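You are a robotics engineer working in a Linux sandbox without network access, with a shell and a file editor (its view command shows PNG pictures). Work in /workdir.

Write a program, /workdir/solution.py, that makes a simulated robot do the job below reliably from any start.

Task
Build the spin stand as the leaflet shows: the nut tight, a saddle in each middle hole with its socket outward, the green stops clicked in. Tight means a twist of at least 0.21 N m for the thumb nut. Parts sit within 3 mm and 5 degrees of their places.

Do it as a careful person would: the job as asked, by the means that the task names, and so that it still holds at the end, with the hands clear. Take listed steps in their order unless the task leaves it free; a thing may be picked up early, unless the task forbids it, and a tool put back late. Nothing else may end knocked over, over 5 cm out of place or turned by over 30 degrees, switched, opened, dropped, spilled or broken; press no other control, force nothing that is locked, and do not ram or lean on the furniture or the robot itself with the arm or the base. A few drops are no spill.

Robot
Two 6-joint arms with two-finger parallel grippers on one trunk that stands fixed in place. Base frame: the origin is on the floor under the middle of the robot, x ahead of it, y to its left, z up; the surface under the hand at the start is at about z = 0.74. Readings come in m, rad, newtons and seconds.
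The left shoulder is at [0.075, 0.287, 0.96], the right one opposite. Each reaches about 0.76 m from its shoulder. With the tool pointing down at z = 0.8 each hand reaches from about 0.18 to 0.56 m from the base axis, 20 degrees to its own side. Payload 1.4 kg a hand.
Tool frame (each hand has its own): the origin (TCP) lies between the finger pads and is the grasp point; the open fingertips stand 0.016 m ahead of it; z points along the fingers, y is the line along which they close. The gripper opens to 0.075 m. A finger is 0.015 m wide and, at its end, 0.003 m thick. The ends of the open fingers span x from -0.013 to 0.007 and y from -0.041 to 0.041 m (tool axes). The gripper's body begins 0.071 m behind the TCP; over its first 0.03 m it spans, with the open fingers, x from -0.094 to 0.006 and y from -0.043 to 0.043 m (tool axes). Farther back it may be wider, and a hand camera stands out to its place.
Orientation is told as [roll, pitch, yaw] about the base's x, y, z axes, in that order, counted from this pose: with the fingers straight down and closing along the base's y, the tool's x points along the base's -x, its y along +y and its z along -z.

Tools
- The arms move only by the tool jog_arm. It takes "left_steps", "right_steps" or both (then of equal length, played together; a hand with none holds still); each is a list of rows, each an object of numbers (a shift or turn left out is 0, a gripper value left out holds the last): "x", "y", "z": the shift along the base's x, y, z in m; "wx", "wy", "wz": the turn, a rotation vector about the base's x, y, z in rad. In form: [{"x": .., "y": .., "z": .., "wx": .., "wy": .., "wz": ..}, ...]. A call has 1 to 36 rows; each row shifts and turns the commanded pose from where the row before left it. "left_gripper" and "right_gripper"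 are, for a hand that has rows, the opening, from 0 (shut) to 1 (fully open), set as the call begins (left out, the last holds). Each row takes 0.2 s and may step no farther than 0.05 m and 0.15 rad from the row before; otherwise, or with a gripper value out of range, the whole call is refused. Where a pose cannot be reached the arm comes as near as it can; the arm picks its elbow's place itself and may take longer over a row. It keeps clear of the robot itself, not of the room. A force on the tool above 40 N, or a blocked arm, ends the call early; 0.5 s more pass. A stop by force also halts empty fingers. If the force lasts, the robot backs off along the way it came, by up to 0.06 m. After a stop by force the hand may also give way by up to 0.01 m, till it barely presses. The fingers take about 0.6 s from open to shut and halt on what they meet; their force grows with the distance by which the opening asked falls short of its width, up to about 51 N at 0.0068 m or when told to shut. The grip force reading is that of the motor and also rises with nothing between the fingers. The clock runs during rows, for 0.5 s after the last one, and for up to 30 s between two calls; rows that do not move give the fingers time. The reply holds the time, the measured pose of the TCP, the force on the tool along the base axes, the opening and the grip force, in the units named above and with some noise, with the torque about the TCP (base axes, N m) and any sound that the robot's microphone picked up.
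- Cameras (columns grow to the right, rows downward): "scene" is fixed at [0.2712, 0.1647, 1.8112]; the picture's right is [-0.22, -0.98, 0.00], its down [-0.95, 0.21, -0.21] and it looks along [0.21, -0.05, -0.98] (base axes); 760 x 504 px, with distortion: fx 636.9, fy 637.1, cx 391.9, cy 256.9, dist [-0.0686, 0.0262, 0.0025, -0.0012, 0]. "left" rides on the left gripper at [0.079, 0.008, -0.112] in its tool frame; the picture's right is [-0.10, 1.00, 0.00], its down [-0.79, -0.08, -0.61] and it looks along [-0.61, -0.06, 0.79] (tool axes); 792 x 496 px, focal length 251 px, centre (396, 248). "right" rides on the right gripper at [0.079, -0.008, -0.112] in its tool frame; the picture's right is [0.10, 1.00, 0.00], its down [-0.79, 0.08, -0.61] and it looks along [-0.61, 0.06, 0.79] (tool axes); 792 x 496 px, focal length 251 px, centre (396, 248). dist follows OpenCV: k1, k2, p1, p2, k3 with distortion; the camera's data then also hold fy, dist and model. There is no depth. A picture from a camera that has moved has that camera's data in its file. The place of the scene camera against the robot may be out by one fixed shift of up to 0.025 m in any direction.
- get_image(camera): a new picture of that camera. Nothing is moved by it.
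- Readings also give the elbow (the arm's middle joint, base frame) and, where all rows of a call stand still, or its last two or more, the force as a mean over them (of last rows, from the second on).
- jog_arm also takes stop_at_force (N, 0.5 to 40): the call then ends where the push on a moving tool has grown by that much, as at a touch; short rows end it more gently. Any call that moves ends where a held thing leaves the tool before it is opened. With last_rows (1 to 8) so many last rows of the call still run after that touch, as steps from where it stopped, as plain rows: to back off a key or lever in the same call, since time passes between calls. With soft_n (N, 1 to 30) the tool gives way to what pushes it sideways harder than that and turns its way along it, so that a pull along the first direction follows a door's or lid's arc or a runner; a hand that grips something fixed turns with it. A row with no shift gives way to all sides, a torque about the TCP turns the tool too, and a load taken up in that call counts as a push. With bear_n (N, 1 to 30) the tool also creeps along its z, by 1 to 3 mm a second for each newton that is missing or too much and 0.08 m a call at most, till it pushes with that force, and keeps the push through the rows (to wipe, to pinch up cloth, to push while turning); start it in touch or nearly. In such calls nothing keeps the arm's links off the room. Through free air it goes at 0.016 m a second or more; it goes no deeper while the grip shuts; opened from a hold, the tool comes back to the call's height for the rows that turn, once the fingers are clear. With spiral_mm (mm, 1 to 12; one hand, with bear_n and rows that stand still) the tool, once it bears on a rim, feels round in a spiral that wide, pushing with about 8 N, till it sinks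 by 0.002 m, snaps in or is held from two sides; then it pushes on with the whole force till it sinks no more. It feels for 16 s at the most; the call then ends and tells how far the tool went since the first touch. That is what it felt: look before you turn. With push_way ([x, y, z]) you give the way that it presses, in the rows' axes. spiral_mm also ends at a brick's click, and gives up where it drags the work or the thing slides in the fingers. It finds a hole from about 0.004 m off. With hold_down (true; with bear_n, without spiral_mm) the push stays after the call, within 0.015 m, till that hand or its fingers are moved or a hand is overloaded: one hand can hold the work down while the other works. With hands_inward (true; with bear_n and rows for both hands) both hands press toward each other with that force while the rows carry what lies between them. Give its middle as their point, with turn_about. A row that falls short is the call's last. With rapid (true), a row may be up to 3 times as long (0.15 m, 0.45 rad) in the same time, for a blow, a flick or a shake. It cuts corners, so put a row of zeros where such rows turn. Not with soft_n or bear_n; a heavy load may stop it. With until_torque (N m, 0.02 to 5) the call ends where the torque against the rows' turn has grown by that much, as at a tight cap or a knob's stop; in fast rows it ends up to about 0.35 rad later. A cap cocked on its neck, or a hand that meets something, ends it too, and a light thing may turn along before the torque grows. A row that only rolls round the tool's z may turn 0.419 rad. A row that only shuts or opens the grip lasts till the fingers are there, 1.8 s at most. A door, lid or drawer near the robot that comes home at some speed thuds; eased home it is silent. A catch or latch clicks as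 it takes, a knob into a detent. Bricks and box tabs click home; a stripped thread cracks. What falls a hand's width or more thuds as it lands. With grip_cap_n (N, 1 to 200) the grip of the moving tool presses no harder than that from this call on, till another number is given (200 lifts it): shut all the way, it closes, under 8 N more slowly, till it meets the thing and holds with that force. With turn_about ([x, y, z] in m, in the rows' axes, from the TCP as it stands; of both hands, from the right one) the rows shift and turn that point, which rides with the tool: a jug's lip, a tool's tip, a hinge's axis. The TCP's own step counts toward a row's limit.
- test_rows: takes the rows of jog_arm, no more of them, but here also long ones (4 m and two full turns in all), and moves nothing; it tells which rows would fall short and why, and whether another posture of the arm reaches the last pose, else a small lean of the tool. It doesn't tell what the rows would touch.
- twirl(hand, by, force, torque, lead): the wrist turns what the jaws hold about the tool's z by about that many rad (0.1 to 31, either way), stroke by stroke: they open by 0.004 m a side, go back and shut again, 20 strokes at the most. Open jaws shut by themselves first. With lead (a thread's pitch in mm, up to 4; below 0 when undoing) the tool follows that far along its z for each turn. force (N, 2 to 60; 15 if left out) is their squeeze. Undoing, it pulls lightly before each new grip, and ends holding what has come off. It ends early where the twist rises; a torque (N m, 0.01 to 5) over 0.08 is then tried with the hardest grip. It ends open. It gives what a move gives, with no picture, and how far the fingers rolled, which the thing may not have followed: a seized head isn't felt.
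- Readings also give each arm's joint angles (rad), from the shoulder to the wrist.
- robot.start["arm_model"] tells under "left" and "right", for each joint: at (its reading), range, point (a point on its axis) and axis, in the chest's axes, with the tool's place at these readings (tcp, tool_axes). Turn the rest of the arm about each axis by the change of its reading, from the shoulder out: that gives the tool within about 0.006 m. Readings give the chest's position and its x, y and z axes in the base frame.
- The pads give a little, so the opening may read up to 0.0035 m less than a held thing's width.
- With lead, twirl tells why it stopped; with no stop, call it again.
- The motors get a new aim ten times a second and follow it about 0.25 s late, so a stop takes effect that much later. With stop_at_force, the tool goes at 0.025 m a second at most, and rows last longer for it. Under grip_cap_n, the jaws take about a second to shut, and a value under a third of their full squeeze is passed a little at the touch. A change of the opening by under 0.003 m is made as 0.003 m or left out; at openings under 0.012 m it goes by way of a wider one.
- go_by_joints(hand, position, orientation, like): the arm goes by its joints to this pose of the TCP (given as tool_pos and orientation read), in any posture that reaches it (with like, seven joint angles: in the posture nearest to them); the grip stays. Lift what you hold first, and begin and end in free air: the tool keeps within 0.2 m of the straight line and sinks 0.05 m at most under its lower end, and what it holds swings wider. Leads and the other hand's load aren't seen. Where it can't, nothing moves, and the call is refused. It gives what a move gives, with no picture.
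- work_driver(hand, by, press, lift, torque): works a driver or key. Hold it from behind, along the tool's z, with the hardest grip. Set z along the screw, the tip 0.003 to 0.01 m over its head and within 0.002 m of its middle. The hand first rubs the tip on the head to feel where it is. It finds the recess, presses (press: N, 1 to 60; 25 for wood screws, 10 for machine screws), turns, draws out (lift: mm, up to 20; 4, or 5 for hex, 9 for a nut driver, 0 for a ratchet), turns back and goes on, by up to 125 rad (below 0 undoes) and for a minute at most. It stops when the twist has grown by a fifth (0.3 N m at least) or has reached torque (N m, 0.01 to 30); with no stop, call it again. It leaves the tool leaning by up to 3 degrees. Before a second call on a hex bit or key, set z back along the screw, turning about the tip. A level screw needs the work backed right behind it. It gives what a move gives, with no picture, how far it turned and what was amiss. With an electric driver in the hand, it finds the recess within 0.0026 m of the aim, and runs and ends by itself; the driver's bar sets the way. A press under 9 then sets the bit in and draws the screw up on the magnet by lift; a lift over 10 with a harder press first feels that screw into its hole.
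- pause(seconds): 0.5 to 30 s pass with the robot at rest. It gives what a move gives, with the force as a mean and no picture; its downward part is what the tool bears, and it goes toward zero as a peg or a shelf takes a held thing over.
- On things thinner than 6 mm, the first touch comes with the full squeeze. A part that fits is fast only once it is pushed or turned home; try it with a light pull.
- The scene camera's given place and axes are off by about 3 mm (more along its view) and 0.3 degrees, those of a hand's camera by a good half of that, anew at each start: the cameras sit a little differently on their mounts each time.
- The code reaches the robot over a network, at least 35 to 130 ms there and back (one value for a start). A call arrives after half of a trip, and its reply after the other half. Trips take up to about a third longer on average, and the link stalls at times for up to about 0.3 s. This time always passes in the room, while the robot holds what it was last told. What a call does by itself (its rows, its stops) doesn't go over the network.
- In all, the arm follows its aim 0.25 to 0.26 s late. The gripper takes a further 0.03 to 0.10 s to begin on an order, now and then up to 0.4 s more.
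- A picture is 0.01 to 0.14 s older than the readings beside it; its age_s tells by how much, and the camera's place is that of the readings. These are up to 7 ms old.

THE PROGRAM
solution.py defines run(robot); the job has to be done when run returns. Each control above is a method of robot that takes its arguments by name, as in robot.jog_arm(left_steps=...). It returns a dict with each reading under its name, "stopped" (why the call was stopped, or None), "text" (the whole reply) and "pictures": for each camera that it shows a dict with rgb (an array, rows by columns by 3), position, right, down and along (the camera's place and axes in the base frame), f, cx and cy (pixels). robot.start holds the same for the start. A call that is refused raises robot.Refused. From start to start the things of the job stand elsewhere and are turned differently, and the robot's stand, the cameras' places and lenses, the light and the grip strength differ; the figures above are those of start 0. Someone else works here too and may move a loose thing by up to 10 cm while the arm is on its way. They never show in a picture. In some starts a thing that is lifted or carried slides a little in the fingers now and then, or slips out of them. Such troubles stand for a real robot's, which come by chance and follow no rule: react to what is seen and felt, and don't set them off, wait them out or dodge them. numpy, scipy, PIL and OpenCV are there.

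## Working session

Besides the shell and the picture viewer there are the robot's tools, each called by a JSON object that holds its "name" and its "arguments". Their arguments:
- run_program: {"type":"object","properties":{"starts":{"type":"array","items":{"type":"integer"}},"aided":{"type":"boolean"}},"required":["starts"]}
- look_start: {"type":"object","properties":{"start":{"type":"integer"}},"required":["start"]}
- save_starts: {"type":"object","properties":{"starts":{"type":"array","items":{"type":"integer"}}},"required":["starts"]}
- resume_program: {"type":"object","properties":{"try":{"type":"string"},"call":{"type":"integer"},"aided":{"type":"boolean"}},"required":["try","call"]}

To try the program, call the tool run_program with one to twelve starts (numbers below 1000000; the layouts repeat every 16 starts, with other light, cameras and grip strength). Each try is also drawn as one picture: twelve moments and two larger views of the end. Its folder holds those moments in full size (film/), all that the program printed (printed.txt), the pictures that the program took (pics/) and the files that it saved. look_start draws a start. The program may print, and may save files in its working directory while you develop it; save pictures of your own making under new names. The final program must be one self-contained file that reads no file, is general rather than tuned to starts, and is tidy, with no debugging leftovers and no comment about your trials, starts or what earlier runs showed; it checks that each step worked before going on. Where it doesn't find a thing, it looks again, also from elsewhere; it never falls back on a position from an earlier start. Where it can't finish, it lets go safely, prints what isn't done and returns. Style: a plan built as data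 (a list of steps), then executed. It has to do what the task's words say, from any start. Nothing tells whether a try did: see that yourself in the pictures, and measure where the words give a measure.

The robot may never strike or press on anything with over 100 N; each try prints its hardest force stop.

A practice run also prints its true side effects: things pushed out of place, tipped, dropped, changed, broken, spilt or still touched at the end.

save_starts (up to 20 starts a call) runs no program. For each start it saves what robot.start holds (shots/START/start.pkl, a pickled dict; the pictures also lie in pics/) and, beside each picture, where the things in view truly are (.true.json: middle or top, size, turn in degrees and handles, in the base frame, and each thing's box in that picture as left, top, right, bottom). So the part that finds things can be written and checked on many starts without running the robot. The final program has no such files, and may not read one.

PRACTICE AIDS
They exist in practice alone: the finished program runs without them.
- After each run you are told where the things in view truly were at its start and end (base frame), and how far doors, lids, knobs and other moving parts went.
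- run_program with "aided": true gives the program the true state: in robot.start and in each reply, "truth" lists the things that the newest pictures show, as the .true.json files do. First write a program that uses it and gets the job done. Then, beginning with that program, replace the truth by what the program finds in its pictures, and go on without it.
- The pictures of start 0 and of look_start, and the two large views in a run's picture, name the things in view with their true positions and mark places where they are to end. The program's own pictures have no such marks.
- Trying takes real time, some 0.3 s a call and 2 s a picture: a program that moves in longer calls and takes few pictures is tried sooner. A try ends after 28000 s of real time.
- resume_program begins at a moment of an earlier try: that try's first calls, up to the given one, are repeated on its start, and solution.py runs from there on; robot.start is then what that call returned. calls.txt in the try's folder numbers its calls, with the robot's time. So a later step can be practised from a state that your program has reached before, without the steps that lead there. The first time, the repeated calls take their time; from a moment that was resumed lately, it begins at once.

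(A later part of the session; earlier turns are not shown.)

```bash
cd /workdir && sed -n 1,300p src/i_planning.py
```

```text
# ---------------------------------------------------------------- ways to take a thing

@dataclass
class Pinches:
    """Where the pads may hold a kind: rows of point (3), closing axis (3), width and cost.

    give is how much higher they still hold it. Pinches that cost ROUGH or more, and those that are
    slanted, rolled or skewed (degrees), serve only to put the thing down elsewhere.
    """
    rows: list
    give: float
    rolls: tuple = (0,)
    skews: tuple = (0, -12, 12, -24, 24, -35, 35)


ROUGH = 5
THIN = 12 * MM


def all_round(height, width, cost=0):
    return [(0, 0, height, np.cos(angle), np.sin(angle), 0, width, cost) for angle in steps_of(10, 180)]


ARM_PINCHES = Pinches([(x * end, 0, z, 0, 1, 0, 22, cost) for end in (-1, 1) for x, z, cost in (
    (20, 8.5, 0), (37, 7.5, 1), (50, 7.5, 2.5), (70, 7.5, ROUGH + 1), (90, 7.5, ROUGH + 3))]
    + [(x, 0, 5, 0, 0, 1, 10, ROUGH + abs(x) / 20) for x in (-85, -50, -25, 25, 50, 85)],
    4.5, (0, -6, 6, -11, 11, -15, 15, -20, 20, -26, 26), (0,))
PINCHES = {
    RING: Pinches(all_round(4.5, 36), 3.5), CAGE: Pinches(all_round(5, 36), 2.5), DISC: Pinches(all_round(4.2, 40), 3.5),
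    HUB: Pinches(all_round(49, 55.6), 3), NUT: Pinches(all_round(9, 31), 4),
    SILVER_ARM: ARM_PINCHES, BLACK_ARM: ARM_PINCHES,
    SADDLE: Pinches([(0, 0, 11, 0, 1, 0, 31.8, 0), (0, 0, 16, 1, 0, 0, 43.7, 1.5)], 5, (0, -8, 8)),
    PEG: Pinches(all_round(22, 15.8) + all_round(13, 15.8, ROUGH + 2) + all_round(27, 15.8, ROUGH + 2)
                 + [(0, 0, 14.6, 0, 0, 1, 29.3, ROUGH)], 3.5),
}
TURNING_PINCHES = Pinches([(x * end, 0, 7.5, 0, 1, 0, 22, cost) for end in (-1, 1) for x, cost in (
    (138, 0), (100, 0.2), (55, 0.4))], 3)


class Grips:
    """Tool poses that take a thing as it lies, and how it would then lie in the tool's frame.

    A thing turns into line with skewed pads as they shut, and a thin one with rolled pads too.
    """

    def __init__(self, thing, pinches, rough):
        rows = np.array([row for row in pinches.rows if rough or row[7] < ROUGH], float)
        rows = rows[np.abs(rows[:, 3:6] @ thing.frame[2, :3]) < (0.62 if rough else 0.22)]
        rolls, skews = (pinches.rolls, pinches.skews) if rough else ((0,), (0,))
        row, sign, lean, roll, skew = (values.ravel() for values in np.meshgrid(
            np.arange(len(rows)), (-1, 1), np.arange(-40, 53, 4) * DEG, np.array(rolls) * DEG, np.array(skews) * DEG))
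        points, axes = carry(thing.frame, rows[row, :3] * MM), sign[:, None] * rows[row, 3:6] @ thing.frame[:3, :3].T
        yaw, slant = np.arctan2(-axes[:, 0], axes[:, 1]), np.arcsin(axes[:, 2])
        self.width, self.give = rows[row, 6] * MM, pinches.give * MM
        points[:, 2] -= self.width / 2 * np.abs(np.sin(roll))
        self.tools, in_line = (pose(points - turned @ PAD, turned) for turned in (
            tool_axes(yaw + skew, lean, slant + roll), tool_axes(yaw, lean, slant + roll * (self.width > THIN))))
        self.held = inverse(in_line) @ thing.frame
        self.cost = (rows[row, 7] + ((lean - 8 * DEG) / (40 * DEG)) ** 2 + (slant / (20 * DEG)) ** 2
                     + (roll / (18 * DEG)) ** 2 + (skew / (15 * DEG)) ** 2)


# ---------------------------------------------------------------- planning among the things

TRUNK = Shape([box(None, (-100, 125), (-400, 400), (400, 970))])
COLUMN = np.array([5, 11, 19, 28, 38, 50, 64, 80, 100, 125]) * MM
SPARE = 0.7 * MM
DIRECT = 6.0
BOWS = np.random.default_rng(0).normal(0, 0.3, (16, 6)) * (np.arange(16) > 0)[:, None]
SCREWING_HEIGHT = 120.5 * MM
SCREWING_OPENING = 48 * MM
TURNS = tuple(np.array([0, -30, 30, -60, 60, -90, 90, -120, 120, -150, 150, 180]) * DEG)


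@dataclass
class Move:
    """A way to take a thing and to set it down, after turning the rotor by turn.

    spots are poses on the table with their costs, if the thing is only to be laid elsewhere.
    """
    hand: Hand
    thing: Thing
    tool: np.ndarray = None
    opening: float = None
    width: float = None
    held: np.ndarray = None
    turn: float = 0.0
    cost: float = 0.0
    spots: tuple = None


def posture_cost(hand, tools, firmness=1):
    """The cost of tool poses that leave the joints little room, or are like ones at which a step has failed."""
    room = hand.room(tools)
    cost = np.where(room > 0.02 + 0.02 * firmness, firmness * (np.maximum(0.3 - room, 0) / 0.2) ** 2, np.inf)
    for tool in hand.setbacks:
        cost = cost + 2.5 * ((length((tools - tool)[..., :2, 3]) < 0.04) & ((tools * tool)[..., :3, :3].sum((-1, -2)) > 2.9))
    return cost


def seat_cost(hand, tools, frames, seat):
    """The cost of setting a thing down: best with the camera well above it, and the fingers steep."""
    sight = unit((tools @ hand.errors.eye)[..., :3, 3] - frames[..., :3, 3])
    posture = np.maximum(*(posture_cost(hand, shifted(tools, height * Z), 3) for height in (0, seat.travel + 8 * MM)))
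    return (posture + (np.arccos(np.clip(sight[..., 2], -1, 1)) / (55 * DEG)) ** 4
            + (np.arccos(np.clip(-tools[..., 2, 2], -1, 1)) / (60 * DEG)) ** 4)


def distances(points, obstacles):
    """How far points are from the obstacles and the table, which the fingertips may graze."""
    result = points[..., 2] - TABLE + 1.5 * MM
    for shape, frame in obstacles:
        result = np.minimum(result, shape.distance(frame, points))
    return result


def gripper_clearance(tools, opening, obstacles):
    middles, radii = gripper_balls(opening)
    return (distances(carry(tools, middles), obstacles) - radii).min(-1)


def outer_balls(count=36):
    """The indices of some of the gripper's balls that lie far apart, the fingertips first."""
    middles = gripper_balls(0.04)[0]
    chosen = list(np.flatnonzero((middles[:, 2] > 13 * MM) & (np.abs(middles[:, 1]) > 0.021) & (np.abs(middles[:, 0] - MM) > 4 * MM)))
    while len(chosen) < count:
        chosen.append(length(middles[:, None] - middles[chosen]).min(-1).argmax())
    return chosen


OUTER_BALLS = outer_balls()


def may_clear(tools, openings, obstacles, most):
    """A quick first check of many tool poses: whether rising by most might set them free."""
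    middles, radii = gripper_balls(openings, OUTER_BALLS)
    return (distances(carry(tools, middles), obstacles) - radii).min(-1, initial=1) + most > SPARE


def leaves_freely(tool, way, opening, obstacles):
    """Whether the gripper gets ever more room as it rises that way."""
    column = shifted(tool, np.outer(COLUMN, way))
    return (gripper_clearance(column, opening, obstacles) > np.minimum(0.1 * COLUMN, 8 * MM)).all()


def lifts_freely(tool, opening, obstacles):
    """Whether a tool that leaves freely along its fingers also does so straight up, as it does with a load."""
    return abs(tool[2, 1]) < 0.02 or leaves_freely(tool, Z, opening, obstacles)


def rise_to_clear(tool, opening, obstacles, most):
    """How far a tool pose has to rise to be free, and to leave freely along its fingers; None if it can't."""
    middles, radii = gripper_balls(opening)
    points = carry(tool, middles)
    room = distances(points, obstacles) - radii
    if room.min() + most < SPARE:
        return None
    rises, near = np.arange(0, max(most, 0) + 1e-6, 0.5 * MM), room < most + SPARE
    free = (distances(points[near] + np.outer(rises, Z)[:, None], obstacles) - radii[near] >= SPARE).all(-1)
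    if not free.any():
        return None
    rise = rises[free.argmax()]
    return rise if leaves_freely(shifted(tool, rise * Z), way_up(tool), opening, obstacles) else None


def arm_shapes(hand, joints, opening):
    """The gripper and the links of an arm, as the other one's obstacles."""
    places = link_frames(hand.side, joints + hand.errors.values[5:])[0]
    cube = np.array(list(itertools.product((-0.035, 0.035), repeat=3)))
    links = [Solid((places[first:first + 2, None] + cube).reshape(-1, 3)) for first in (1, 2, 3)]
    return [(gripper_bulk(opening), hand.errors.tool(joints)), (Shape(links), np.eye(4))]


def arm_clearance(hand, joints, opening, obstacles):
    """The clearance of the gripper, its load and the forearm for rows of joint angles."""
    middles, radii = gripper_balls(opening)
    if hand.load:
        edges = hand.load.kind.shape.edges
        load = carry(hand.held, edges[::len(edges) // 100 + 1, 0])
        middles, radii = np.vstack([middles, load]), np.r_[radii, np.zeros(len(load))]
    places = link_frames(hand.side, joints + hand.errors.values[5:])[0]
    forearm = np.linspace(places[:, 2], places[:, 3], 6, axis=1)
    points = np.concatenate([carry(hand.errors.tool(joints), middles), forearm], 1)
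    return np.minimum((distances(points, obstacles) - np.r_[radii, np.full(6, 0.04)]).min(-1), joint_room(hand.side, joints) + 0.02)


def reaches_above(hand, tool, height):
    return hand.room(shifted(tool, height * Z)) > 0.02


class World:
    """The things on the table, and plans for moving among them."""

    def __init__(self, hands):
        self.hands, self.things, self.table = hands, [], None

    def all(self, kind, mounted=None):
        return [thing for thing in self.things if thing.kind is kind and mounted in (None, thing.mounted)]

    @property
    def axis(self):
        return self.all(BASE)[0].place

    @property
    def rotor(self):
        return [thing for thing in self.things if thing.mounted]

    def spin(self, angle):
        """The motion of the rotor as it turns by an angle."""
        return flat_pose(self.axis, angle) @ pose(-self.axis)

    def turn_rotor(self, angle):
        for thing in self.rotor:
            thing.frame = self.spin(angle) @ thing.frame

    def shift_stand(self, shift):
        for thing in self.rotor + self.all(BASE):
            thing.frame = shifted(thing.frame, shift * (1, 1, 0))

    def free_seats(self, seat):
        """The carriers, with the poses on them, that no part has taken yet."""
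        carriers = [thing for thing in self.things if thing.kind in seat.carriers and (thing.mounted or thing.kind is BASE)]
        return [(carrier, local) for carrier in carriers for local in seat.poses
                if all(length(thing.place - carry(carrier.frame, local[:3, 3])) > 8.5 * MM for thing in self.all(seat.kind, True))]

    def seat_frames(self, seat):
        return np.array([carrier.frame @ local for carrier, local in self.free_seats(seat)])

    def next_seat(self):
        return next((seat for seat in SEATS if self.free_seats(seat)), None)

    def offsets(self, frames, seen):
        """The steps from poses on the rotor to a seen one, less what the arms' play on the hub accounts for."""
        spokes = frames[..., :3, 3] - self.axis
        play = np.cross(spokes, seen[:3, 3] - self.axis)[..., 2] / np.maximum(length(spokes[..., :2]), 0.09) ** 2
        return step_between(self.spin(np.clip(play, -0.06, 0.06)) @ frames, seen)

    def settle(self, thing, seat):
        """Counts a thing as mounted if it sits in one of the free seats."""
        frames = self.seat_frames(seat)
        steps = self.offsets(frames, thing.frame)
        best = (length(steps[:, :3]) + 0.02 * length(steps[:, 3:])).argmin()
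        if sits(steps[best], seat.slack):
            thing.frame, thing.mounted = frames[best], True

    def foreseen(self, seat):
        """The world as it will be when the saddles' or the stops' turn has come."""
        world = copy.copy(self)
        world.things = [thing for thing in self.things if thing.kind in (BASE, JIG, LEAFLET, PEG, seat.kind)]
        for earlier in (HUB_SEAT, SILVER_SEAT, BLACK_SEAT, NUT_SEAT) + (SADDLE_SEAT,) * 4 * (seat is PEG_SEAT):
            world.things.append(Thing(earlier.kind, world.seat_frames(earlier)[0], mounted=True))
        return world

    def shapes(self, *without, turn=0.0):
        """Shape and frame of all that stands on the table."""
        spin = self.spin(turn) if turn else np.eye(4)
        return [(thing.kind.shape, spin @ thing.frame if thing.mounted else thing.frame) for thing in self.things
                if thing not in without and all(thing is not hand.load for hand in self.hands)]

    def obstacles(self, hand, *without, turn=0.0):
        others = [shape for other in self.hands if other is not hand and other.busy
                  for shape in arm_shapes(other, other.joints, other.opening)]
        return self.shapes(*without, turn=turn) + others + [(TRUNK, np.eye(4))]

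    def route(self, hand, tool, opening):
        """Joint angles that lead to a pose: those up, and those across as low as is safe and down.

        The way across stays over the height of the loose parts, since they may have been moved. If need be, it is bowed.
        """
        tallest = 80 if self.all(HUB, False) and hand.load not in self.all(HUB) else 20
        layer = Shape([box(None, (190, 900), (-780, 780), (0, tallest))]), pose(TABLE * Z)
        obstacles, start, best = self.obstacles(hand), hand.aimed, (0, None)
        for bow, extra in itertools.product(BOWS, (0, 0.02, 0.045, 0.07, 0.1, 0.13, 0.17, 0.22)):
            if best[0] > (5 * MM if bow.any() else 12 * MM):
                break
            level = min(start[2, 3], tool[2, 3]) + extra
            up, down = (hand.joints_for(shifted(end, np.outer(np.linspace(0, max(level - end[2, 3], 0), 5), hand.way_up(end))))
                        for end in (start, tool))
            part = np.linspace(0, 1, int((np.abs(down[-1] - up[-1]) + 2 * np.abs(bow)).max() / 0.04) + 2)[:, None]
            across = up[-1] + part * (down[-1] - up[-1]) + np.sin(np.pi * part) * bow
            room = min(arm_clearance(hand, across, width, obstacles).min() for width in {opening, hand.opening})
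            room = min(room, max(arm_clearance(hand, across, opening, [layer]).min() + 7 * MM, 8 * MM))
            if room > best[0]:
                best = room, (up[1:], [*across[1:], *down[-2::-1]])
        if best[1] is None:
            raise Trouble(f"no free way for the {hand.side} hand")
        return best[1]

    def take(self, hand, thing, grips, index, turn):
        """The grip of that index, opened and raised as far as it has to be; None if it isn't free."""
        obstacles = self.obstacles(hand, turn=turn)
        for play in (14 * MM, 8 * MM, 22 * MM):
            opening = min(grips.width[index] + play, FULL_OPENING)
            dip = (opening - grips.width[index]) / 2 * abs(grips.tools[index][2, 1])
            rises = [rise_to_clear(grips.tools[index], width, obstacles, grips.give + dip) for width in (opening, opening - 5 * MM)]
            if None not in rises:
                rise = max(max(rises) - dip, 0)
                tool = shifted(grips.tools[index], rise * Z)
                held = shifted(grips.held[index], -rise * tool[2, :3])
                free = lifts_freely(tool, grips.width[index], self.obstacles(hand, thing, turn=turn))
```

```bash
cd /workdir && sed -n 300,600p src/i_planning.py
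```

```text
                free = lifts_freely(tool, grips.width[index], self.obstacles(hand, thing, turn=turn))
                move = Move(hand, thing, tool, opening, grips.width[index], held, turn)
                return move if free and reaches_above(hand, tool, 0.03) else None
        return None

    def risk(self, move):
        """The cost of passing close by the rotor on the way down to a thing on the table."""
        if move.thing.aloft:
            return 0.0
        middles, radii = gripper_balls(move.opening)
        points = carry(shifted(move.tool, np.outer(COLUMN[::2], way_up(move.tool))), middles)
        room = min(((part.kind.shape.distance(self.spin(move.turn) @ part.frame, points) - radii).min()
                    for part in self.rotor), default=1)
        return 3 * max(1 - room / (12 * MM), 0)

    def in_sight(self, hand, tools, thing, turn):
        """Whether the camera sees a loose thing past the rotor, from just over these tool poses."""
        part = np.linspace(0.3, 1, 12)[:, None]
        lines = thing.middle + part * ((tools @ hand.errors.eye)[:, None, :3, 3] + 15 * MM * Z - thing.middle)
        rotor = [(other.kind.shape, self.spin(turn) @ other.frame) for other in self.rotor]
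        return (distances(lines, rotor) > 5 * MM + 15 * MM * (1 - part[:, 0])).all(-1)

    def gap(self, hand, thing, held, width, frame, drop, turn=0.0):
        """How far above a frame a held thing has to be let go; None if that is more than drop."""
        tool, obstacles = shifted(frame, min(drop, 0) * Z) @ inverse(held), self.obstacles(hand, thing, turn=turn)
        gaps = [rise_to_clear(tool, opening, obstacles, max(drop, 0)) for opening in (width - 1 * MM, width + 7 * MM)]
        return None if None in gaps or not lifts_freely(shifted(tool, max(gaps) * Z), width, obstacles) else max(gaps)

    def plan(self, thing, frames, seat, costs=0.0):
        """The best move that takes a thing to one of the frames, which are on the rotor or ON_TABLE."""
        rough, drop = seat is ON_TABLE, seat.drop_of(thing) - 1.5 * MM
        grips, best = Grips(thing, PINCHES[thing.kind], rough), Move(None, thing, cost=np.inf)
        for hand in self.hands if rough or not thing.upset else ():
            prices = grips.cost + posture_cost(hand, grips.tools)
            usable = np.argsort(prices)[:np.isfinite(prices).sum()]
            still = self.obstacles(hand, thing, *self.rotor)
            usable = usable[may_clear(grips.tools[usable], grips.width[usable] + 6 * MM, still, grips.give)][:600]
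            for turn in self.turns(thing):
                extra = 0.0 if turn == 0 else 1.5 + abs(turn) / 2
                obstacles, places = self.obstacles(hand, thing, turn=turn), frames if rough else self.spin(turn) @ frames
                chosen = usable[extra + prices[usable] + np.min(costs) < best.cost - 0.3]
                chosen = chosen[thing.aloft | self.in_sight(hand, grips.tools[chosen], thing, turn)]
                chosen = chosen[may_clear(grips.tools[chosen], grips.width[chosen] + 6 * MM, obstacles, grips.give)][:250]
                tools = places @ inverse(grips.held[chosen])[:, None]
                totals = extra + prices[chosen, None] + costs + seat_cost(hand, tools, places, seat)
                effort = 300 if rough and not turn else 80
                for row in np.argsort(totals.min(-1)):
                    columns = np.argsort(totals[row])[:min(30, (totals[row] < best.cost).sum())]
                    if effort <= 0 or not len(columns):
                        break
                    columns = columns[may_clear(tools[row, columns], grips.width[chosen[row]] + 7 * MM, obstacles, drop)]
                    move = self.take(hand, thing, grips, chosen[row], turn) if len(columns) else None
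                    effort -= bool(len(columns))
                    risk = self.risk(move) if move else np.inf
                    for column in columns[totals[row, columns] + risk < best.cost][:6]:
                        effort -= 1
                        if self.gap(hand, thing, move.held, move.width, places[column], drop, turn) is not None:
                            best = replace(move, cost=totals[row, column] + risk)
                            break
        return best

    def spots(self, thing, lying):
        """Poses on the bare table at which a thing would lie well clear of all others and of the rotor's sweep."""
        places = np.array([(x, y, TABLE) for x in np.arange(0.27, 0.62, 0.03) for y in np.arange(-0.48, 0.49, 0.03)])
        yaws = np.array(steps_of(20, 360) if len(thing.kind.yaws) > 1 else steps_of(60, 360))
        frames = (flat_pose(places[:, None], yaws) @ lying).reshape(-1, 4, 4)
        outline = thing.kind.shape.edges[:, 0]
        points = carry(frames, outline[np.unique(np.rint(carry(lying, outline)[:, :2] / (16 * MM)), axis=0, return_index=True)[1]])
        sweep = 0.16 if thing.kind in (SADDLE, PEG) or self.all(SILVER_ARM, True) else 0.07
        room = np.min([shape.distance(frame, points) for shape, frame in self.shapes(thing)]
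                      + [length(points[..., :2] - self.axis[:2]) - sweep, -self.table.distance(points) - 10 * MM], (0, 2))
        return frames[room > 20 * MM], (np.maximum(60 * MM - room, 0)[room > 20 * MM] / (30 * MM)) ** 2

    def good_spots(self, thing, lying, seat, frames):
        """Free spots on all sides and in all turns, with their costs: low where the thing can be taken well to one of a seat's frames."""
        spots, costs = self.spots(thing, lying)
        grips = Grips(Thing(thing.kind, lying), PINCHES[thing.kind], False)
        places = np.concatenate([self.spin(turn) @ frames[::len(frames) // 40 + 1] for turn in TURNS[:5]])
        onward = np.full(len(spots), 2.0 * DIRECT)
        for hand in self.hands:
            chosen = np.argsort(grips.cost)[:600:1 + len(grips.cost) // 300]
            prices = grips.cost[chosen] + seat_cost(hand, places @ inverse(grips.held[chosen])[:, None], places, seat).min(-1)
            for index in np.argsort(prices)[:40:4]:
                onward = np.minimum(onward, prices[index] + posture_cost(hand, spots @ inverse(grips.held[chosen[index]])))
        order = np.argsort(costs + 2 * onward)
        groups = np.digitize(spots[order, 1, 3], (-0.15, 0.15)) + 3 * np.rint(yaw_of(spots[order] @ inverse(lying)) / DEG)
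        best = np.concatenate([order[groups == group][:16:2] for group in np.unique(groups)])
        return spots[best], (costs + 2 * onward)[best]

    def turns(self, thing):
        """The turns of the rotor that may help with a part."""
        helpful = self.all(SILVER_ARM, True) or (self.all(HUB, True) and not thing.kind.round)
        return TURNS if helpful and not thing.aloft else TURNS[:1]

    def plan_aside(self, thing, seat, frames):
        """A move that lays a thing where it can be taken well to one of a seat's frames.

        One that has fallen over is let go at a slant from which it falls on: onto a side if it is upside down, else onto its foot.
        """
        spots, costs = self.good_spots(thing, thing.kind.poses[-1], seat, frames)
        if thing.upset and thing.kind in ARMS:
            spots, costs = self.spots(thing, thing.kind.tipped(45 * X))
        elif thing.upset:
            slant = 100 if thing.frame[2, 2] < -0.7 else 15 if thing.kind is SADDLE else 5
            ways = [self.good_spots(thing, thing.kind.tipped(slant * axis), ON_TABLE, spots) for axis in (X, -X, Y, -Y)]
            spots, costs = map(np.concatenate, zip(*ways))
        move = self.plan(thing, spots, ON_TABLE, costs)
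        move.spots = spots, costs
        return move

    def next_move(self, seat):
        """The best move toward filling a seat: straight there, or else by way of a better spot. It has no hand if there is none."""
        frames, things = self.seat_frames(seat), self.all(seat.kind, False)
        if not things:
            raise Trouble(f"no {seat.kind.name} in sight")
        if things[0].flipped:
            raise Trouble(f"the {seat.kind.name} lies upside down")
        things = [thing for thing in things if thing.aloft] or things
        best = min((self.plan(thing, frames, seat) for thing in things), key=lambda move: move.cost)
        for thing in things:
            if best.cost > DIRECT + thing.detours:
                aside = self.plan_aside(thing, seat, frames)
                if aside.hand and (best.hand is None or aside.cost < best.cost + ROUGH):
                    return aside
        return best

    def early_move(self, seat):
        """A move that lays a thing aside now, because the rotor would make that harder; None if none does."""
        later = self.foreseen(seat)
        frames = later.seat_frames(seat)
        for thing in self.all(seat.kind, False):
            if not thing.detours and length(thing.place - self.axis) < 0.24 and later.plan(thing, frames, seat).cost > DIRECT:
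                move = self.plan_aside(thing, seat, frames)
                if move.cost < later.plan_aside(thing, seat, frames).cost - 1:
                    return move
        return None

    def choose_frame(self, hand, frames, seat, costs=0.0):
        """For a held thing: the index of the best frame that it can be brought to, and the gap there."""
        totals = costs + seat_cost(hand, frames @ inverse(hand.held), frames, seat)
        for index in np.argsort(totals)[:min(300, np.isfinite(totals).sum())]:
            gap = self.gap(hand, hand.load, hand.held, hand.width, frames[index], seat.drop_of(hand.load))
            if gap is not None:
                return index, gap
        raise Trouble(f"the {hand.load.kind.name} can't be set down as it is held")

    def rotor_grips(self, hands, angle):
        """Grips on the rotor with which it can be turned by an angle, best first: those that leave its middle free."""
        arms = [thing for thing in self.rotor if thing.kind in ARMS]
        spins = self.spin(np.linspace(0, angle, int(abs(angle) / 0.15) + 2))
        options = []
        for thing in arms or self.all(HUB, True):
            grips = Grips(thing, TURNING_PINCHES if arms else PINCHES[HUB], False)
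            off_axis = length((carry(grips.tools, BODY_BALLS[:, :3] * MM) - self.axis)[..., :2]).min(-1)
            for hand in hands:
                costs = grips.cost + posture_cost(hand, spins[:, None] @ grips.tools).max(0)
                costs += (np.maximum(0.17 - off_axis, 0) / 0.03) ** 2
                options += [(costs[index], hand, thing, grips, index) for index in np.flatnonzero(np.isfinite(costs))]
        for cost, hand, thing, grips, index in sorted(options, key=lambda option: option[0])[:200]:
            move = self.take(hand, thing, grips, index, 0.0)
            still = self.obstacles(hand, *self.rotor)
            if move and gripper_clearance(spins @ move.tool, move.opening, still).min() > 5 * MM \
                    and reaches_above(hand, spins[-1] @ move.tool, 0.03):
                move.cost = cost
                yield move

    def stroke(self, hand, lean, holder):
        """The longest clockwise arc of tool poses round the nut that keeps clear of the holding hand."""
        axes = tool_axes(np.arange(180, -180, -4) * DEG, lean)
        tools = pose(self.axis + SCREWING_HEIGHT * Z - axes @ PAD, axes)
        joints = hand.errors.joints(tools)
        free = (hand.room(tools) > 0.09) & reaches_above(hand, tools, 0.03)
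        other = arm_shapes(holder.hand, holder.hand.errors.joints(holder.tool), holder.opening)
        free[free] = arm_clearance(hand, joints[free], SCREWING_OPENING, other) > 12 * MM
        runs = [list(run) for usable, run in itertools.groupby(range(len(free)), free.__getitem__) if usable]
        return tools[max(runs, key=len, default=[])[:40]]

    def plan_screwing(self):
        """A grip that holds the rotor, the other hand, and its stroke round the nut."""
        options = []
        for hand, other in (self.hands, self.hands[::-1]):
            for holder in itertools.islice(self.rotor_grips([other], 0.0), 0, 24, 3):
                options += [(holder, hand, self.stroke(hand, lean * DEG, holder)) for lean in (18, 26)]
        return max(options, key=lambda option: len(option[2]) - 4 * option[0].cost)


# ---------------------------------------------------------------- moving a thing that can't be taken as it lies

STRIDE = 5 * MM
GYRATION = 0.095
SPINE = np.outer(np.linspace(-0.144, 0.144, 25), X)
FINGERTIPS = np.array([(x, y * side, z + 0.6) for x, y, z in FINGER_END for side in (-1, 1)]) * MM


def floor_plan(world, thing):
    """A function that tells how far points are from what a bar on the table has to keep off."""
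    def reader(room):
        return lambda points: room[tuple(np.clip(np.rint((points[..., :2] - CORNER) / CELL).astype(int), 0, np.array(CELLS) - 1).T)].T

    grid = np.stack(np.meshgrid(*map(np.arange, CELLS), [0], indexing="ij"), -1)[:, :, 0] * CELL + np.r_[CORNER, TABLE + 3 * MM]
    fields = [-world.table.distance(grid)] + [other.kind.shape.distance(other.frame, grid) - (other.kind is not JIG) * 4 * MM
                                              for other in world.things if other is not thing and not other.mounted]
    return reader(np.min([field + max(12 * MM - reader(field)(carry(thing.frame, SPINE)).min(), 0) for field in fields], 0))


def strokes(frame, room):
    """Ways to draw a point of a bar along it and then aside: the points, the bar's poses and which of them it gets to."""
    handle, veer, strides, bend = (values.ravel() for values in np.meshgrid(
        np.array([-135, -85, -35, 35, 85, 135]) * MM, np.arange(-9, 10, 3) * DEG, (0, 4, 10, 18, 26, 34, 42, 50),
        np.array([-120, -90, -65, -40, -20, 20, 40, 65, 90, 120]) * DEG))
    handles, yaw, poses, free = np.outer(handle, X), np.full(len(handle), yaw_of(frame)), [], []
    place, ahead = carry(frame, handles), yaw + np.pi * (handle < 0)
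    for count in range(80):
        poses.append(flat_pose(place, yaw) @ pose(-handles))
        free.append(room(carry(poses[-1], SPINE)).min(-1) > 9.5 * MM)
        heading = ahead + np.where(count < strides, veer, bend)
        place = place + STRIDE * turn(np.outer(heading, Z)) @ X
        yaw = yaw + STRIDE * np.sin(heading - yaw) * handle / (handle ** 2 + GYRATION ** 2)
    return handles, np.stack(poses, 1), np.minimum.accumulate(np.stack(free, 1), 1)


def ease_of_taking(hands, kind, frames, room):
    """For poses of a bar on the table: the joints' room in its best grip, less for a slanted one."""
    grips = Grips(Thing(kind, np.eye(4)), Pinches(PINCHES[kind].rows, 0, (0, -13, 13), (0,)), True)
    chosen = np.random.default_rng(0).permutation(len(grips.tools))[:300]
    tools = frames[:, None] @ grips.tools[chosen]
    fingers = room(carry(tools, PAD + np.outer((-1, 1), Y) * 19 * MM)).min(-1)
    ease = np.max([hand.room(tools) for hand in hands], 0)
    return (np.minimum(ease, 0.25) - 0.01 * grips.cost[chosen] - (fingers < 2 * MM)).max(-1)


def fingertip_tools(world, thing, points):
    """The best hand, with its poses, to put the shut fingertips on a row of points; None if neither can."""
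    axes = tool_axes(*(values.ravel() * DEG for values in np.meshgrid(np.arange(-180, 180, 15), np.arange(-40, 45, 10), np.arange(-50, 55, 5))))
    tips = FINGERTIPS @ axes.transpose(0, 2, 1)
    tools = pose(points - tips[np.arange(len(tips)), tips[..., 2].argmin(-1)][:, None], axes[:, None])
    options = []
    for hand in world.hands:
        costs = posture_cost(hand, tools[:, np.linspace(0, len(points) - 1, 5).astype(int)]).max(-1) + 10 * (1 + axes[:, 2, 2])
        options += [(costs[index], hand, tools[index]) for index in np.flatnonzero(np.isfinite(costs))]
    for _, hand, path in sorted(options, key=lambda option: option[0])[:20]:
        obstacles = world.obstacles(hand, thing)
        if gripper_clearance(path, 0.0, obstacles).min() > 3 * MM \
                and all(leaves_freely(end, way_up(end), 0.0, obstacles) for end in path[[0, -1]]):
            return hand, path
    return None


def plan_drag(world, thing):
    """A hand, its poses and the poses of a bar that it drags to where that can be taken, or nearer to it."""
    room = floor_plan(world, thing)
    handles, poses, free = strokes(thing.frame, room)
    free[:, :-1] &= ~free[:, 1:] | (np.arange(free.shape[1] - 1) % 8 == 0)
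    steps, ways = np.nonzero(free.T)
    ends = poses[ways, steps]
    first = np.unique(np.rint(np.c_[ends[:, :2, 3] / (4 * MM, 15 * MM), yaw_of(ends) / 0.04]), axis=0, return_index=True)[1]
    first = np.sort(first)[::len(first) // 1500 + 1]
    worth = ease_of_taking(world.hands, thing.kind, ends[first], room) - 0.25 * STRIDE * steps[first]
    for index in first[np.argsort(-worth)[:min(40, (worth > worth[0]).sum())]]:
        frames = poses[ways[index], :steps[index] + 1]
        found = fingertip_tools(world, thing, carry(frames, (handles[ways[index]] + 10 * MM * Z)[None])[:, 0])
        if found:
            return *found, frames
    raise Trouble(f"the {thing.kind.name} lies out of reach")


def sweep_tools(world, thing, points):
    """Like fingertip_tools, if the fingers can come down beside a thing at the first point."""
    found = fingertip_tools(world, thing, points)
    return found if found and leaves_freely(found[1][0], way_up(found[1][0]), 0.0, world.shapes()) else None


def plan_toppling(world, arm):
    """A hand and its poses that push over an arm that stands on its edge, so that it falls onto its foot."""
    for along, side, run_up in itertools.product((25, 50, 80, 110, 135), (-1, 1), (18, 28)):
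        start = carry(arm.frame, np.array([along * side, 0, 5]) * MM) + 5 * MM * Z
        found = sweep_tools(world, arm, start + np.outer(np.linspace(run_up, -14, 8) * MM, arm.frame[:3, 2]))
        if found:
            return found
    raise Trouble(f"the {arm.kind.name} lies out of reach")


def plan_shove(world, thing):
    """A hand and its poses that shove a small thing with shut fingertips: to where it can be taken, or is nearer and has more room."""
    start, radius, seat = np.r_[thing.middle[:2], TABLE + 4 * MM], thing.kind.shape.radius, world.next_seat()
    options = []
    for way in turn(np.outer(steps_of(20, 360), Z)) @ X:
        ahead = start + np.outer(np.linspace(radius, 25 * MM + 2 * radius, 5), way)
        room = np.min([shape.distance(frame, ahead) for shape, frame in world.shapes(thing)] + [-world.table.distance(ahead)])
        found = room > 5 * MM and sweep_tools(world, thing, start + np.outer(np.linspace(-radius - 10 * MM, 25 * MM, 8), way))
        if found:
            later, moved = copy.copy(world), replace(thing, frame=shifted(thing.frame, (20 * MM + radius) * way))
            later.things = [moved if other is thing else other for other in world.things]
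            effort = min(later.plan_aside(moved, seat, world.seat_frames(seat)).cost, 30)
            options.append((effort + 50 * max(length(ahead[-1] - SHOULDER[found[0].side]), 0.5) - 150 * min(room, 25 * MM), found))
    if not options:
        raise Trouble(f"there is no way to take the {thing.kind.name}")
    return min(options, key=lambda option: option[0])[1]
```

```bash
cd /workdir && cat src/h_hand.py; sed -n 149,153p src/f_parts.py; sed -n '73,77p;102,106p;132,136p' src/g_search.py
```

```text
# ---------------------------------------------------------------- one arm

ROW_KEYS = ("x", "y", "z", "wx", "wy", "wz")
FULL_OPENING = 0.075
RUN_UP = np.array([0.006, 0.01, 0.01, 0.025, 0.025, 0.025])
STIFFNESS = np.array([200, 200, 200, 10, 10, 10])
SLOW = 0.1


def paced(side, path, speed):
    """Joint aims, one for each row, along a path of joint angles, starting and ending gently."""
    path = np.asarray(path)
    fine = np.concatenate([np.linspace(a, b, 10, endpoint=False) for a, b in zip(path, path[1:])] + [path[-1:]])
    poses = forward(side, fine)
    steps = step_between(poses[:-1], poses[1:])
    effort = np.max([length(steps[:, :3]) / 0.045, length(steps[:, 3:]) / 0.135,
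                     np.abs(np.diff(fine, axis=0)).max(-1) / 0.16], 0) / speed
    way = np.r_[0, np.cumsum(effort + 1e-9)]
    for count in itertools.count(1):
        rates = np.minimum(np.minimum(np.arange(1, count + 1), np.arange(count, 0, -1)) / 3, 1)
        if rates.sum() >= way[-1]:
            marks = np.cumsum(rates) / rates.sum() * way[-1]
            return np.stack([np.interp(marks, way, column) for column in fine.T], -1)


class Hand:
    """An arm with its gripper and camera. Poses are true ones, in the frame of the map.

    aim is where the joints should come to rest, on average, if nothing is in the tool's way.
    """

    def __init__(self, robot, side):
        self.robot, self.side, self.outward = robot, side, 1 if side == "left" else -1
        self.read(robot.start)
        self.errors = ArmErrors(side, inverse(read_tool(robot.start, side)) @ View(robot.start["pictures"][side]).told)
        self.aim = self.joints
        self.load = self.held = self.taken = self.width = None
        self.heard, self.setbacks = "", []
        self.parked = self.busy = False

    def read(self, reply):
        self.reply = reply
        self.joints = solve_joints(self.side, read_tool(reply, self.side))
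        self.opening = reply[self.side + "_opening"]
        self.force = np.array(reply.get(self.side + "_mean force", reply[self.side + "_force"]))
        self.twist = reply[self.side + "_torque"][2]

    @property
    def tool(self):
        return self.errors.tool(self.joints)

    @property
    def aimed(self):
        return self.errors.tool(self.aim)

    @property
    def lost_load(self):
        return self.load is not None and self.opening < self.width - 8 * MM

    @property
    def held_up(self):
        """How far above its aim the tool has come to rest."""
        return (self.tool - self.aimed)[2, 3]

    def room(self, tools):
        return joint_room(self.side, self.errors.joints(tools))

    def joints_for(self, tool):
        return within_range(self.side, self.errors.joints(tool))

    def play(self, aims, opening=None, **stops):
        """Sends joint aims as rows. Tells whether they ended early, as the stops allow."""
        grip = {} if opening is None else {self.side + "_gripper": float(np.clip(opening / FULL_OPENING, 0, 1))}
        poses = forward(self.side, np.vstack([self.aim, aims]))
        rows = [dict(zip(ROW_KEYS, map(float, step))) for step in step_between(poses[:-1], poses[1:])]
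        self.parked = False
        for first in range(0, len(rows), 36):
            self.read(self.robot.jog_arm(**{self.side + "_steps": rows[first:first + 36]}, **grip, **stops))
            self.heard += self.reply.get("heard") or ""
            if self.reply["stopped"] or "out of reach" in self.reply["text"]:
                self.aim = self.joints
                if stops and self.reply["stopped"]:
                    return True
                raise Trouble(f"the {self.side} arm fell short: {self.reply['stopped'] or 'out of reach'}")
        self.aim = np.array(aims[-1])
        if self.lost_load:
            raise Trouble(f"the {self.load.kind.name} slipped out of the fingers")
        return False

    def set_opening(self, opening):
        self.play([self.aim], opening)

    def follow(self, path, speed, opening=None):
        self.play(paced(self.side, [self.aim, *path], speed), opening)

    def glide_to(self, tool, speed=SLOW):
        """Moves the aim along a straight line."""
        step = step_between(self.aimed, tool)
        count = int(length(step[:3]) / (10 * MM)) + 1
        self.follow(self.joints_for(nudged(self.aimed, np.outer(np.arange(1, count + 1) / count, step))), speed)

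    def way_up(self, tool):
        return Z if self.load else way_up(tool)

    def rise(self, height):
        goal = shifted(self.aimed, height * self.way_up(self.aimed))
        self.glide_to(goal, 3 * SLOW)
        if not self.load and length((self.tool - self.aimed)[:3, 3]) > 8 * MM:
            self.learn_aim(1.0)
            self.glide_to(goal, 3 * SLOW)

    def sink_to(self, tool):
        """Comes down onto a pose after a short run-up, so that friction always acts alike."""
        goal = self.joints_for(tool)
        rise = self.joints_for(shifted(tool, 10 * MM * Z)) - goal
        start = within_range(self.side, goal + np.where(rise < -0.002, -1, 1) * np.maximum(np.abs(rise), RUN_UP))
        self.play(np.vstack([paced(self.side, [self.aim, start], 3 * SLOW), start, paced(self.side, [start, goal], SLOW)]))

    def press(self, tools, force):
        """Pushes down at a pose or along poses. The soft joints are aimed past them by as much as the force will bend them."""
        path = [joints - force * jacobian(self.side, joints)[2] / STIFFNESS for joints in np.atleast_2d(self.joints_for(tools))]
        path = np.clip(path, JOINT_RANGE[:, 0] + 0.03, JOINT_RANGE[:, 1] - 0.03)
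        self.play(np.vstack([paced(self.side, [self.aim, *path], 2 * SLOW), path[-1]]))

    def feel_down(self):
        """Lets a held thing that bears on a rim find its hole, and pushes it on lightly. A stop then slackens the arm."""
        if not self.play([self.aim] * 2, bear_n=4, spiral_mm=4, push_way=[0, 0, -1]):
            self.aim = self.joints
            self.play(self.joints_for(shifted(self.tool, np.outer(np.arange(1, 7), -2 * MM * Z))), stop_at_force=1.5)

    def learn_aim(self, share):
        """Takes in where the joints have come to rest in free air."""
        if self.force[2] > 9 and self.held_up > 3 * MM:
            raise Trouble(f"the {self.side} hand has come down on something")
        self.aim = self.aim + share * (self.joints - self.aim)

    def picture(self):
        """A new view, in which the hand's own gripper is masked."""
        view = View(self.robot.get_image(camera=self.side)["pictures"][self.side], self.side)
        self.joints = self.errors.joints_of(view)
        view.gripper = gripper_shape(self.opening)
        tool = view.told @ inverse(self.errors.eye)
        for solid in view.gripper.solids:
            corners = np.clip(view.pixels(carry(tool, solid.corners)), -3000, 3000).astype(np.int32)
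            cv2.fillConvexPoly(view.hidden, cv2.convexHull(corners), 1)
        view.hidden = cv2.dilate(view.hidden, np.ones((5, 5), np.uint8))
        return view

    def find_eye(self, views):
        """Finds how the camera truly sits on the gripper, from the fingers in its views."""
        steps = []
        for view in views:
            own = view.unmasked()
            own.pose = self.errors.told_eye
            fit = fit_shape([own], view.gripper, np.eye(4), spread(2 * MM, 0.002))
            steps.append(step_between(np.eye(4), fit.frame))
        self.errors.eye = inverse(nudged(np.eye(4), np.median(steps, 0))) @ self.errors.told_eye


BASE = Kind("base", "blue", Shape([
    lathe("blue", (73.5, 0), (74.66, 2.55), (74.66, 14.5), (73.06, 16.1), (30, 19), sides=64),
    lathe("blue", (30, 19), (20, 28)), lathe("blue", (20, 28), (20, 30)), lathe("steel", (6, 30), (6, 82.5), (4.4, 84.1), sides=20)]))
JIG = Kind("jig", "wood", jig_shape())
LEAFLET = Kind("leaflet", "white", Shape([

def pin_on_top(views, frame, others):
    """From 0 to 1: whether the middle of a stop's top shows another colour than green, as its pin does if it lies the other way round."""
    top, doubts = carry(frame, STOP_TOP * Z), []
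    for view in views:
    for fit in fits:
        fit.quality *= np.interp(carry(fit.frame, kind.shape.middle)[2] - TABLE, (-2 * MM, 1 * MM), (0.3, 1))
    worths = [fit.quality * np.sqrt(fit.points) * (1 - 0.35 * (kind is PEG and pin_on_top(views, fit.frame, others))) for fit in fits]
    return fits[-1] if worths[-1] > favour * worths[0] else fits[0]

    """Up to count things of a kind that aren't among the others, which are (shape, frame) pairs.

    hints are poses to be tried besides those that the colours suggest on the table; upset allows for things that have fallen over.
    """
    poses = kind.poses + tuple(map(kind.tipped, kind.tips)) * upset
```

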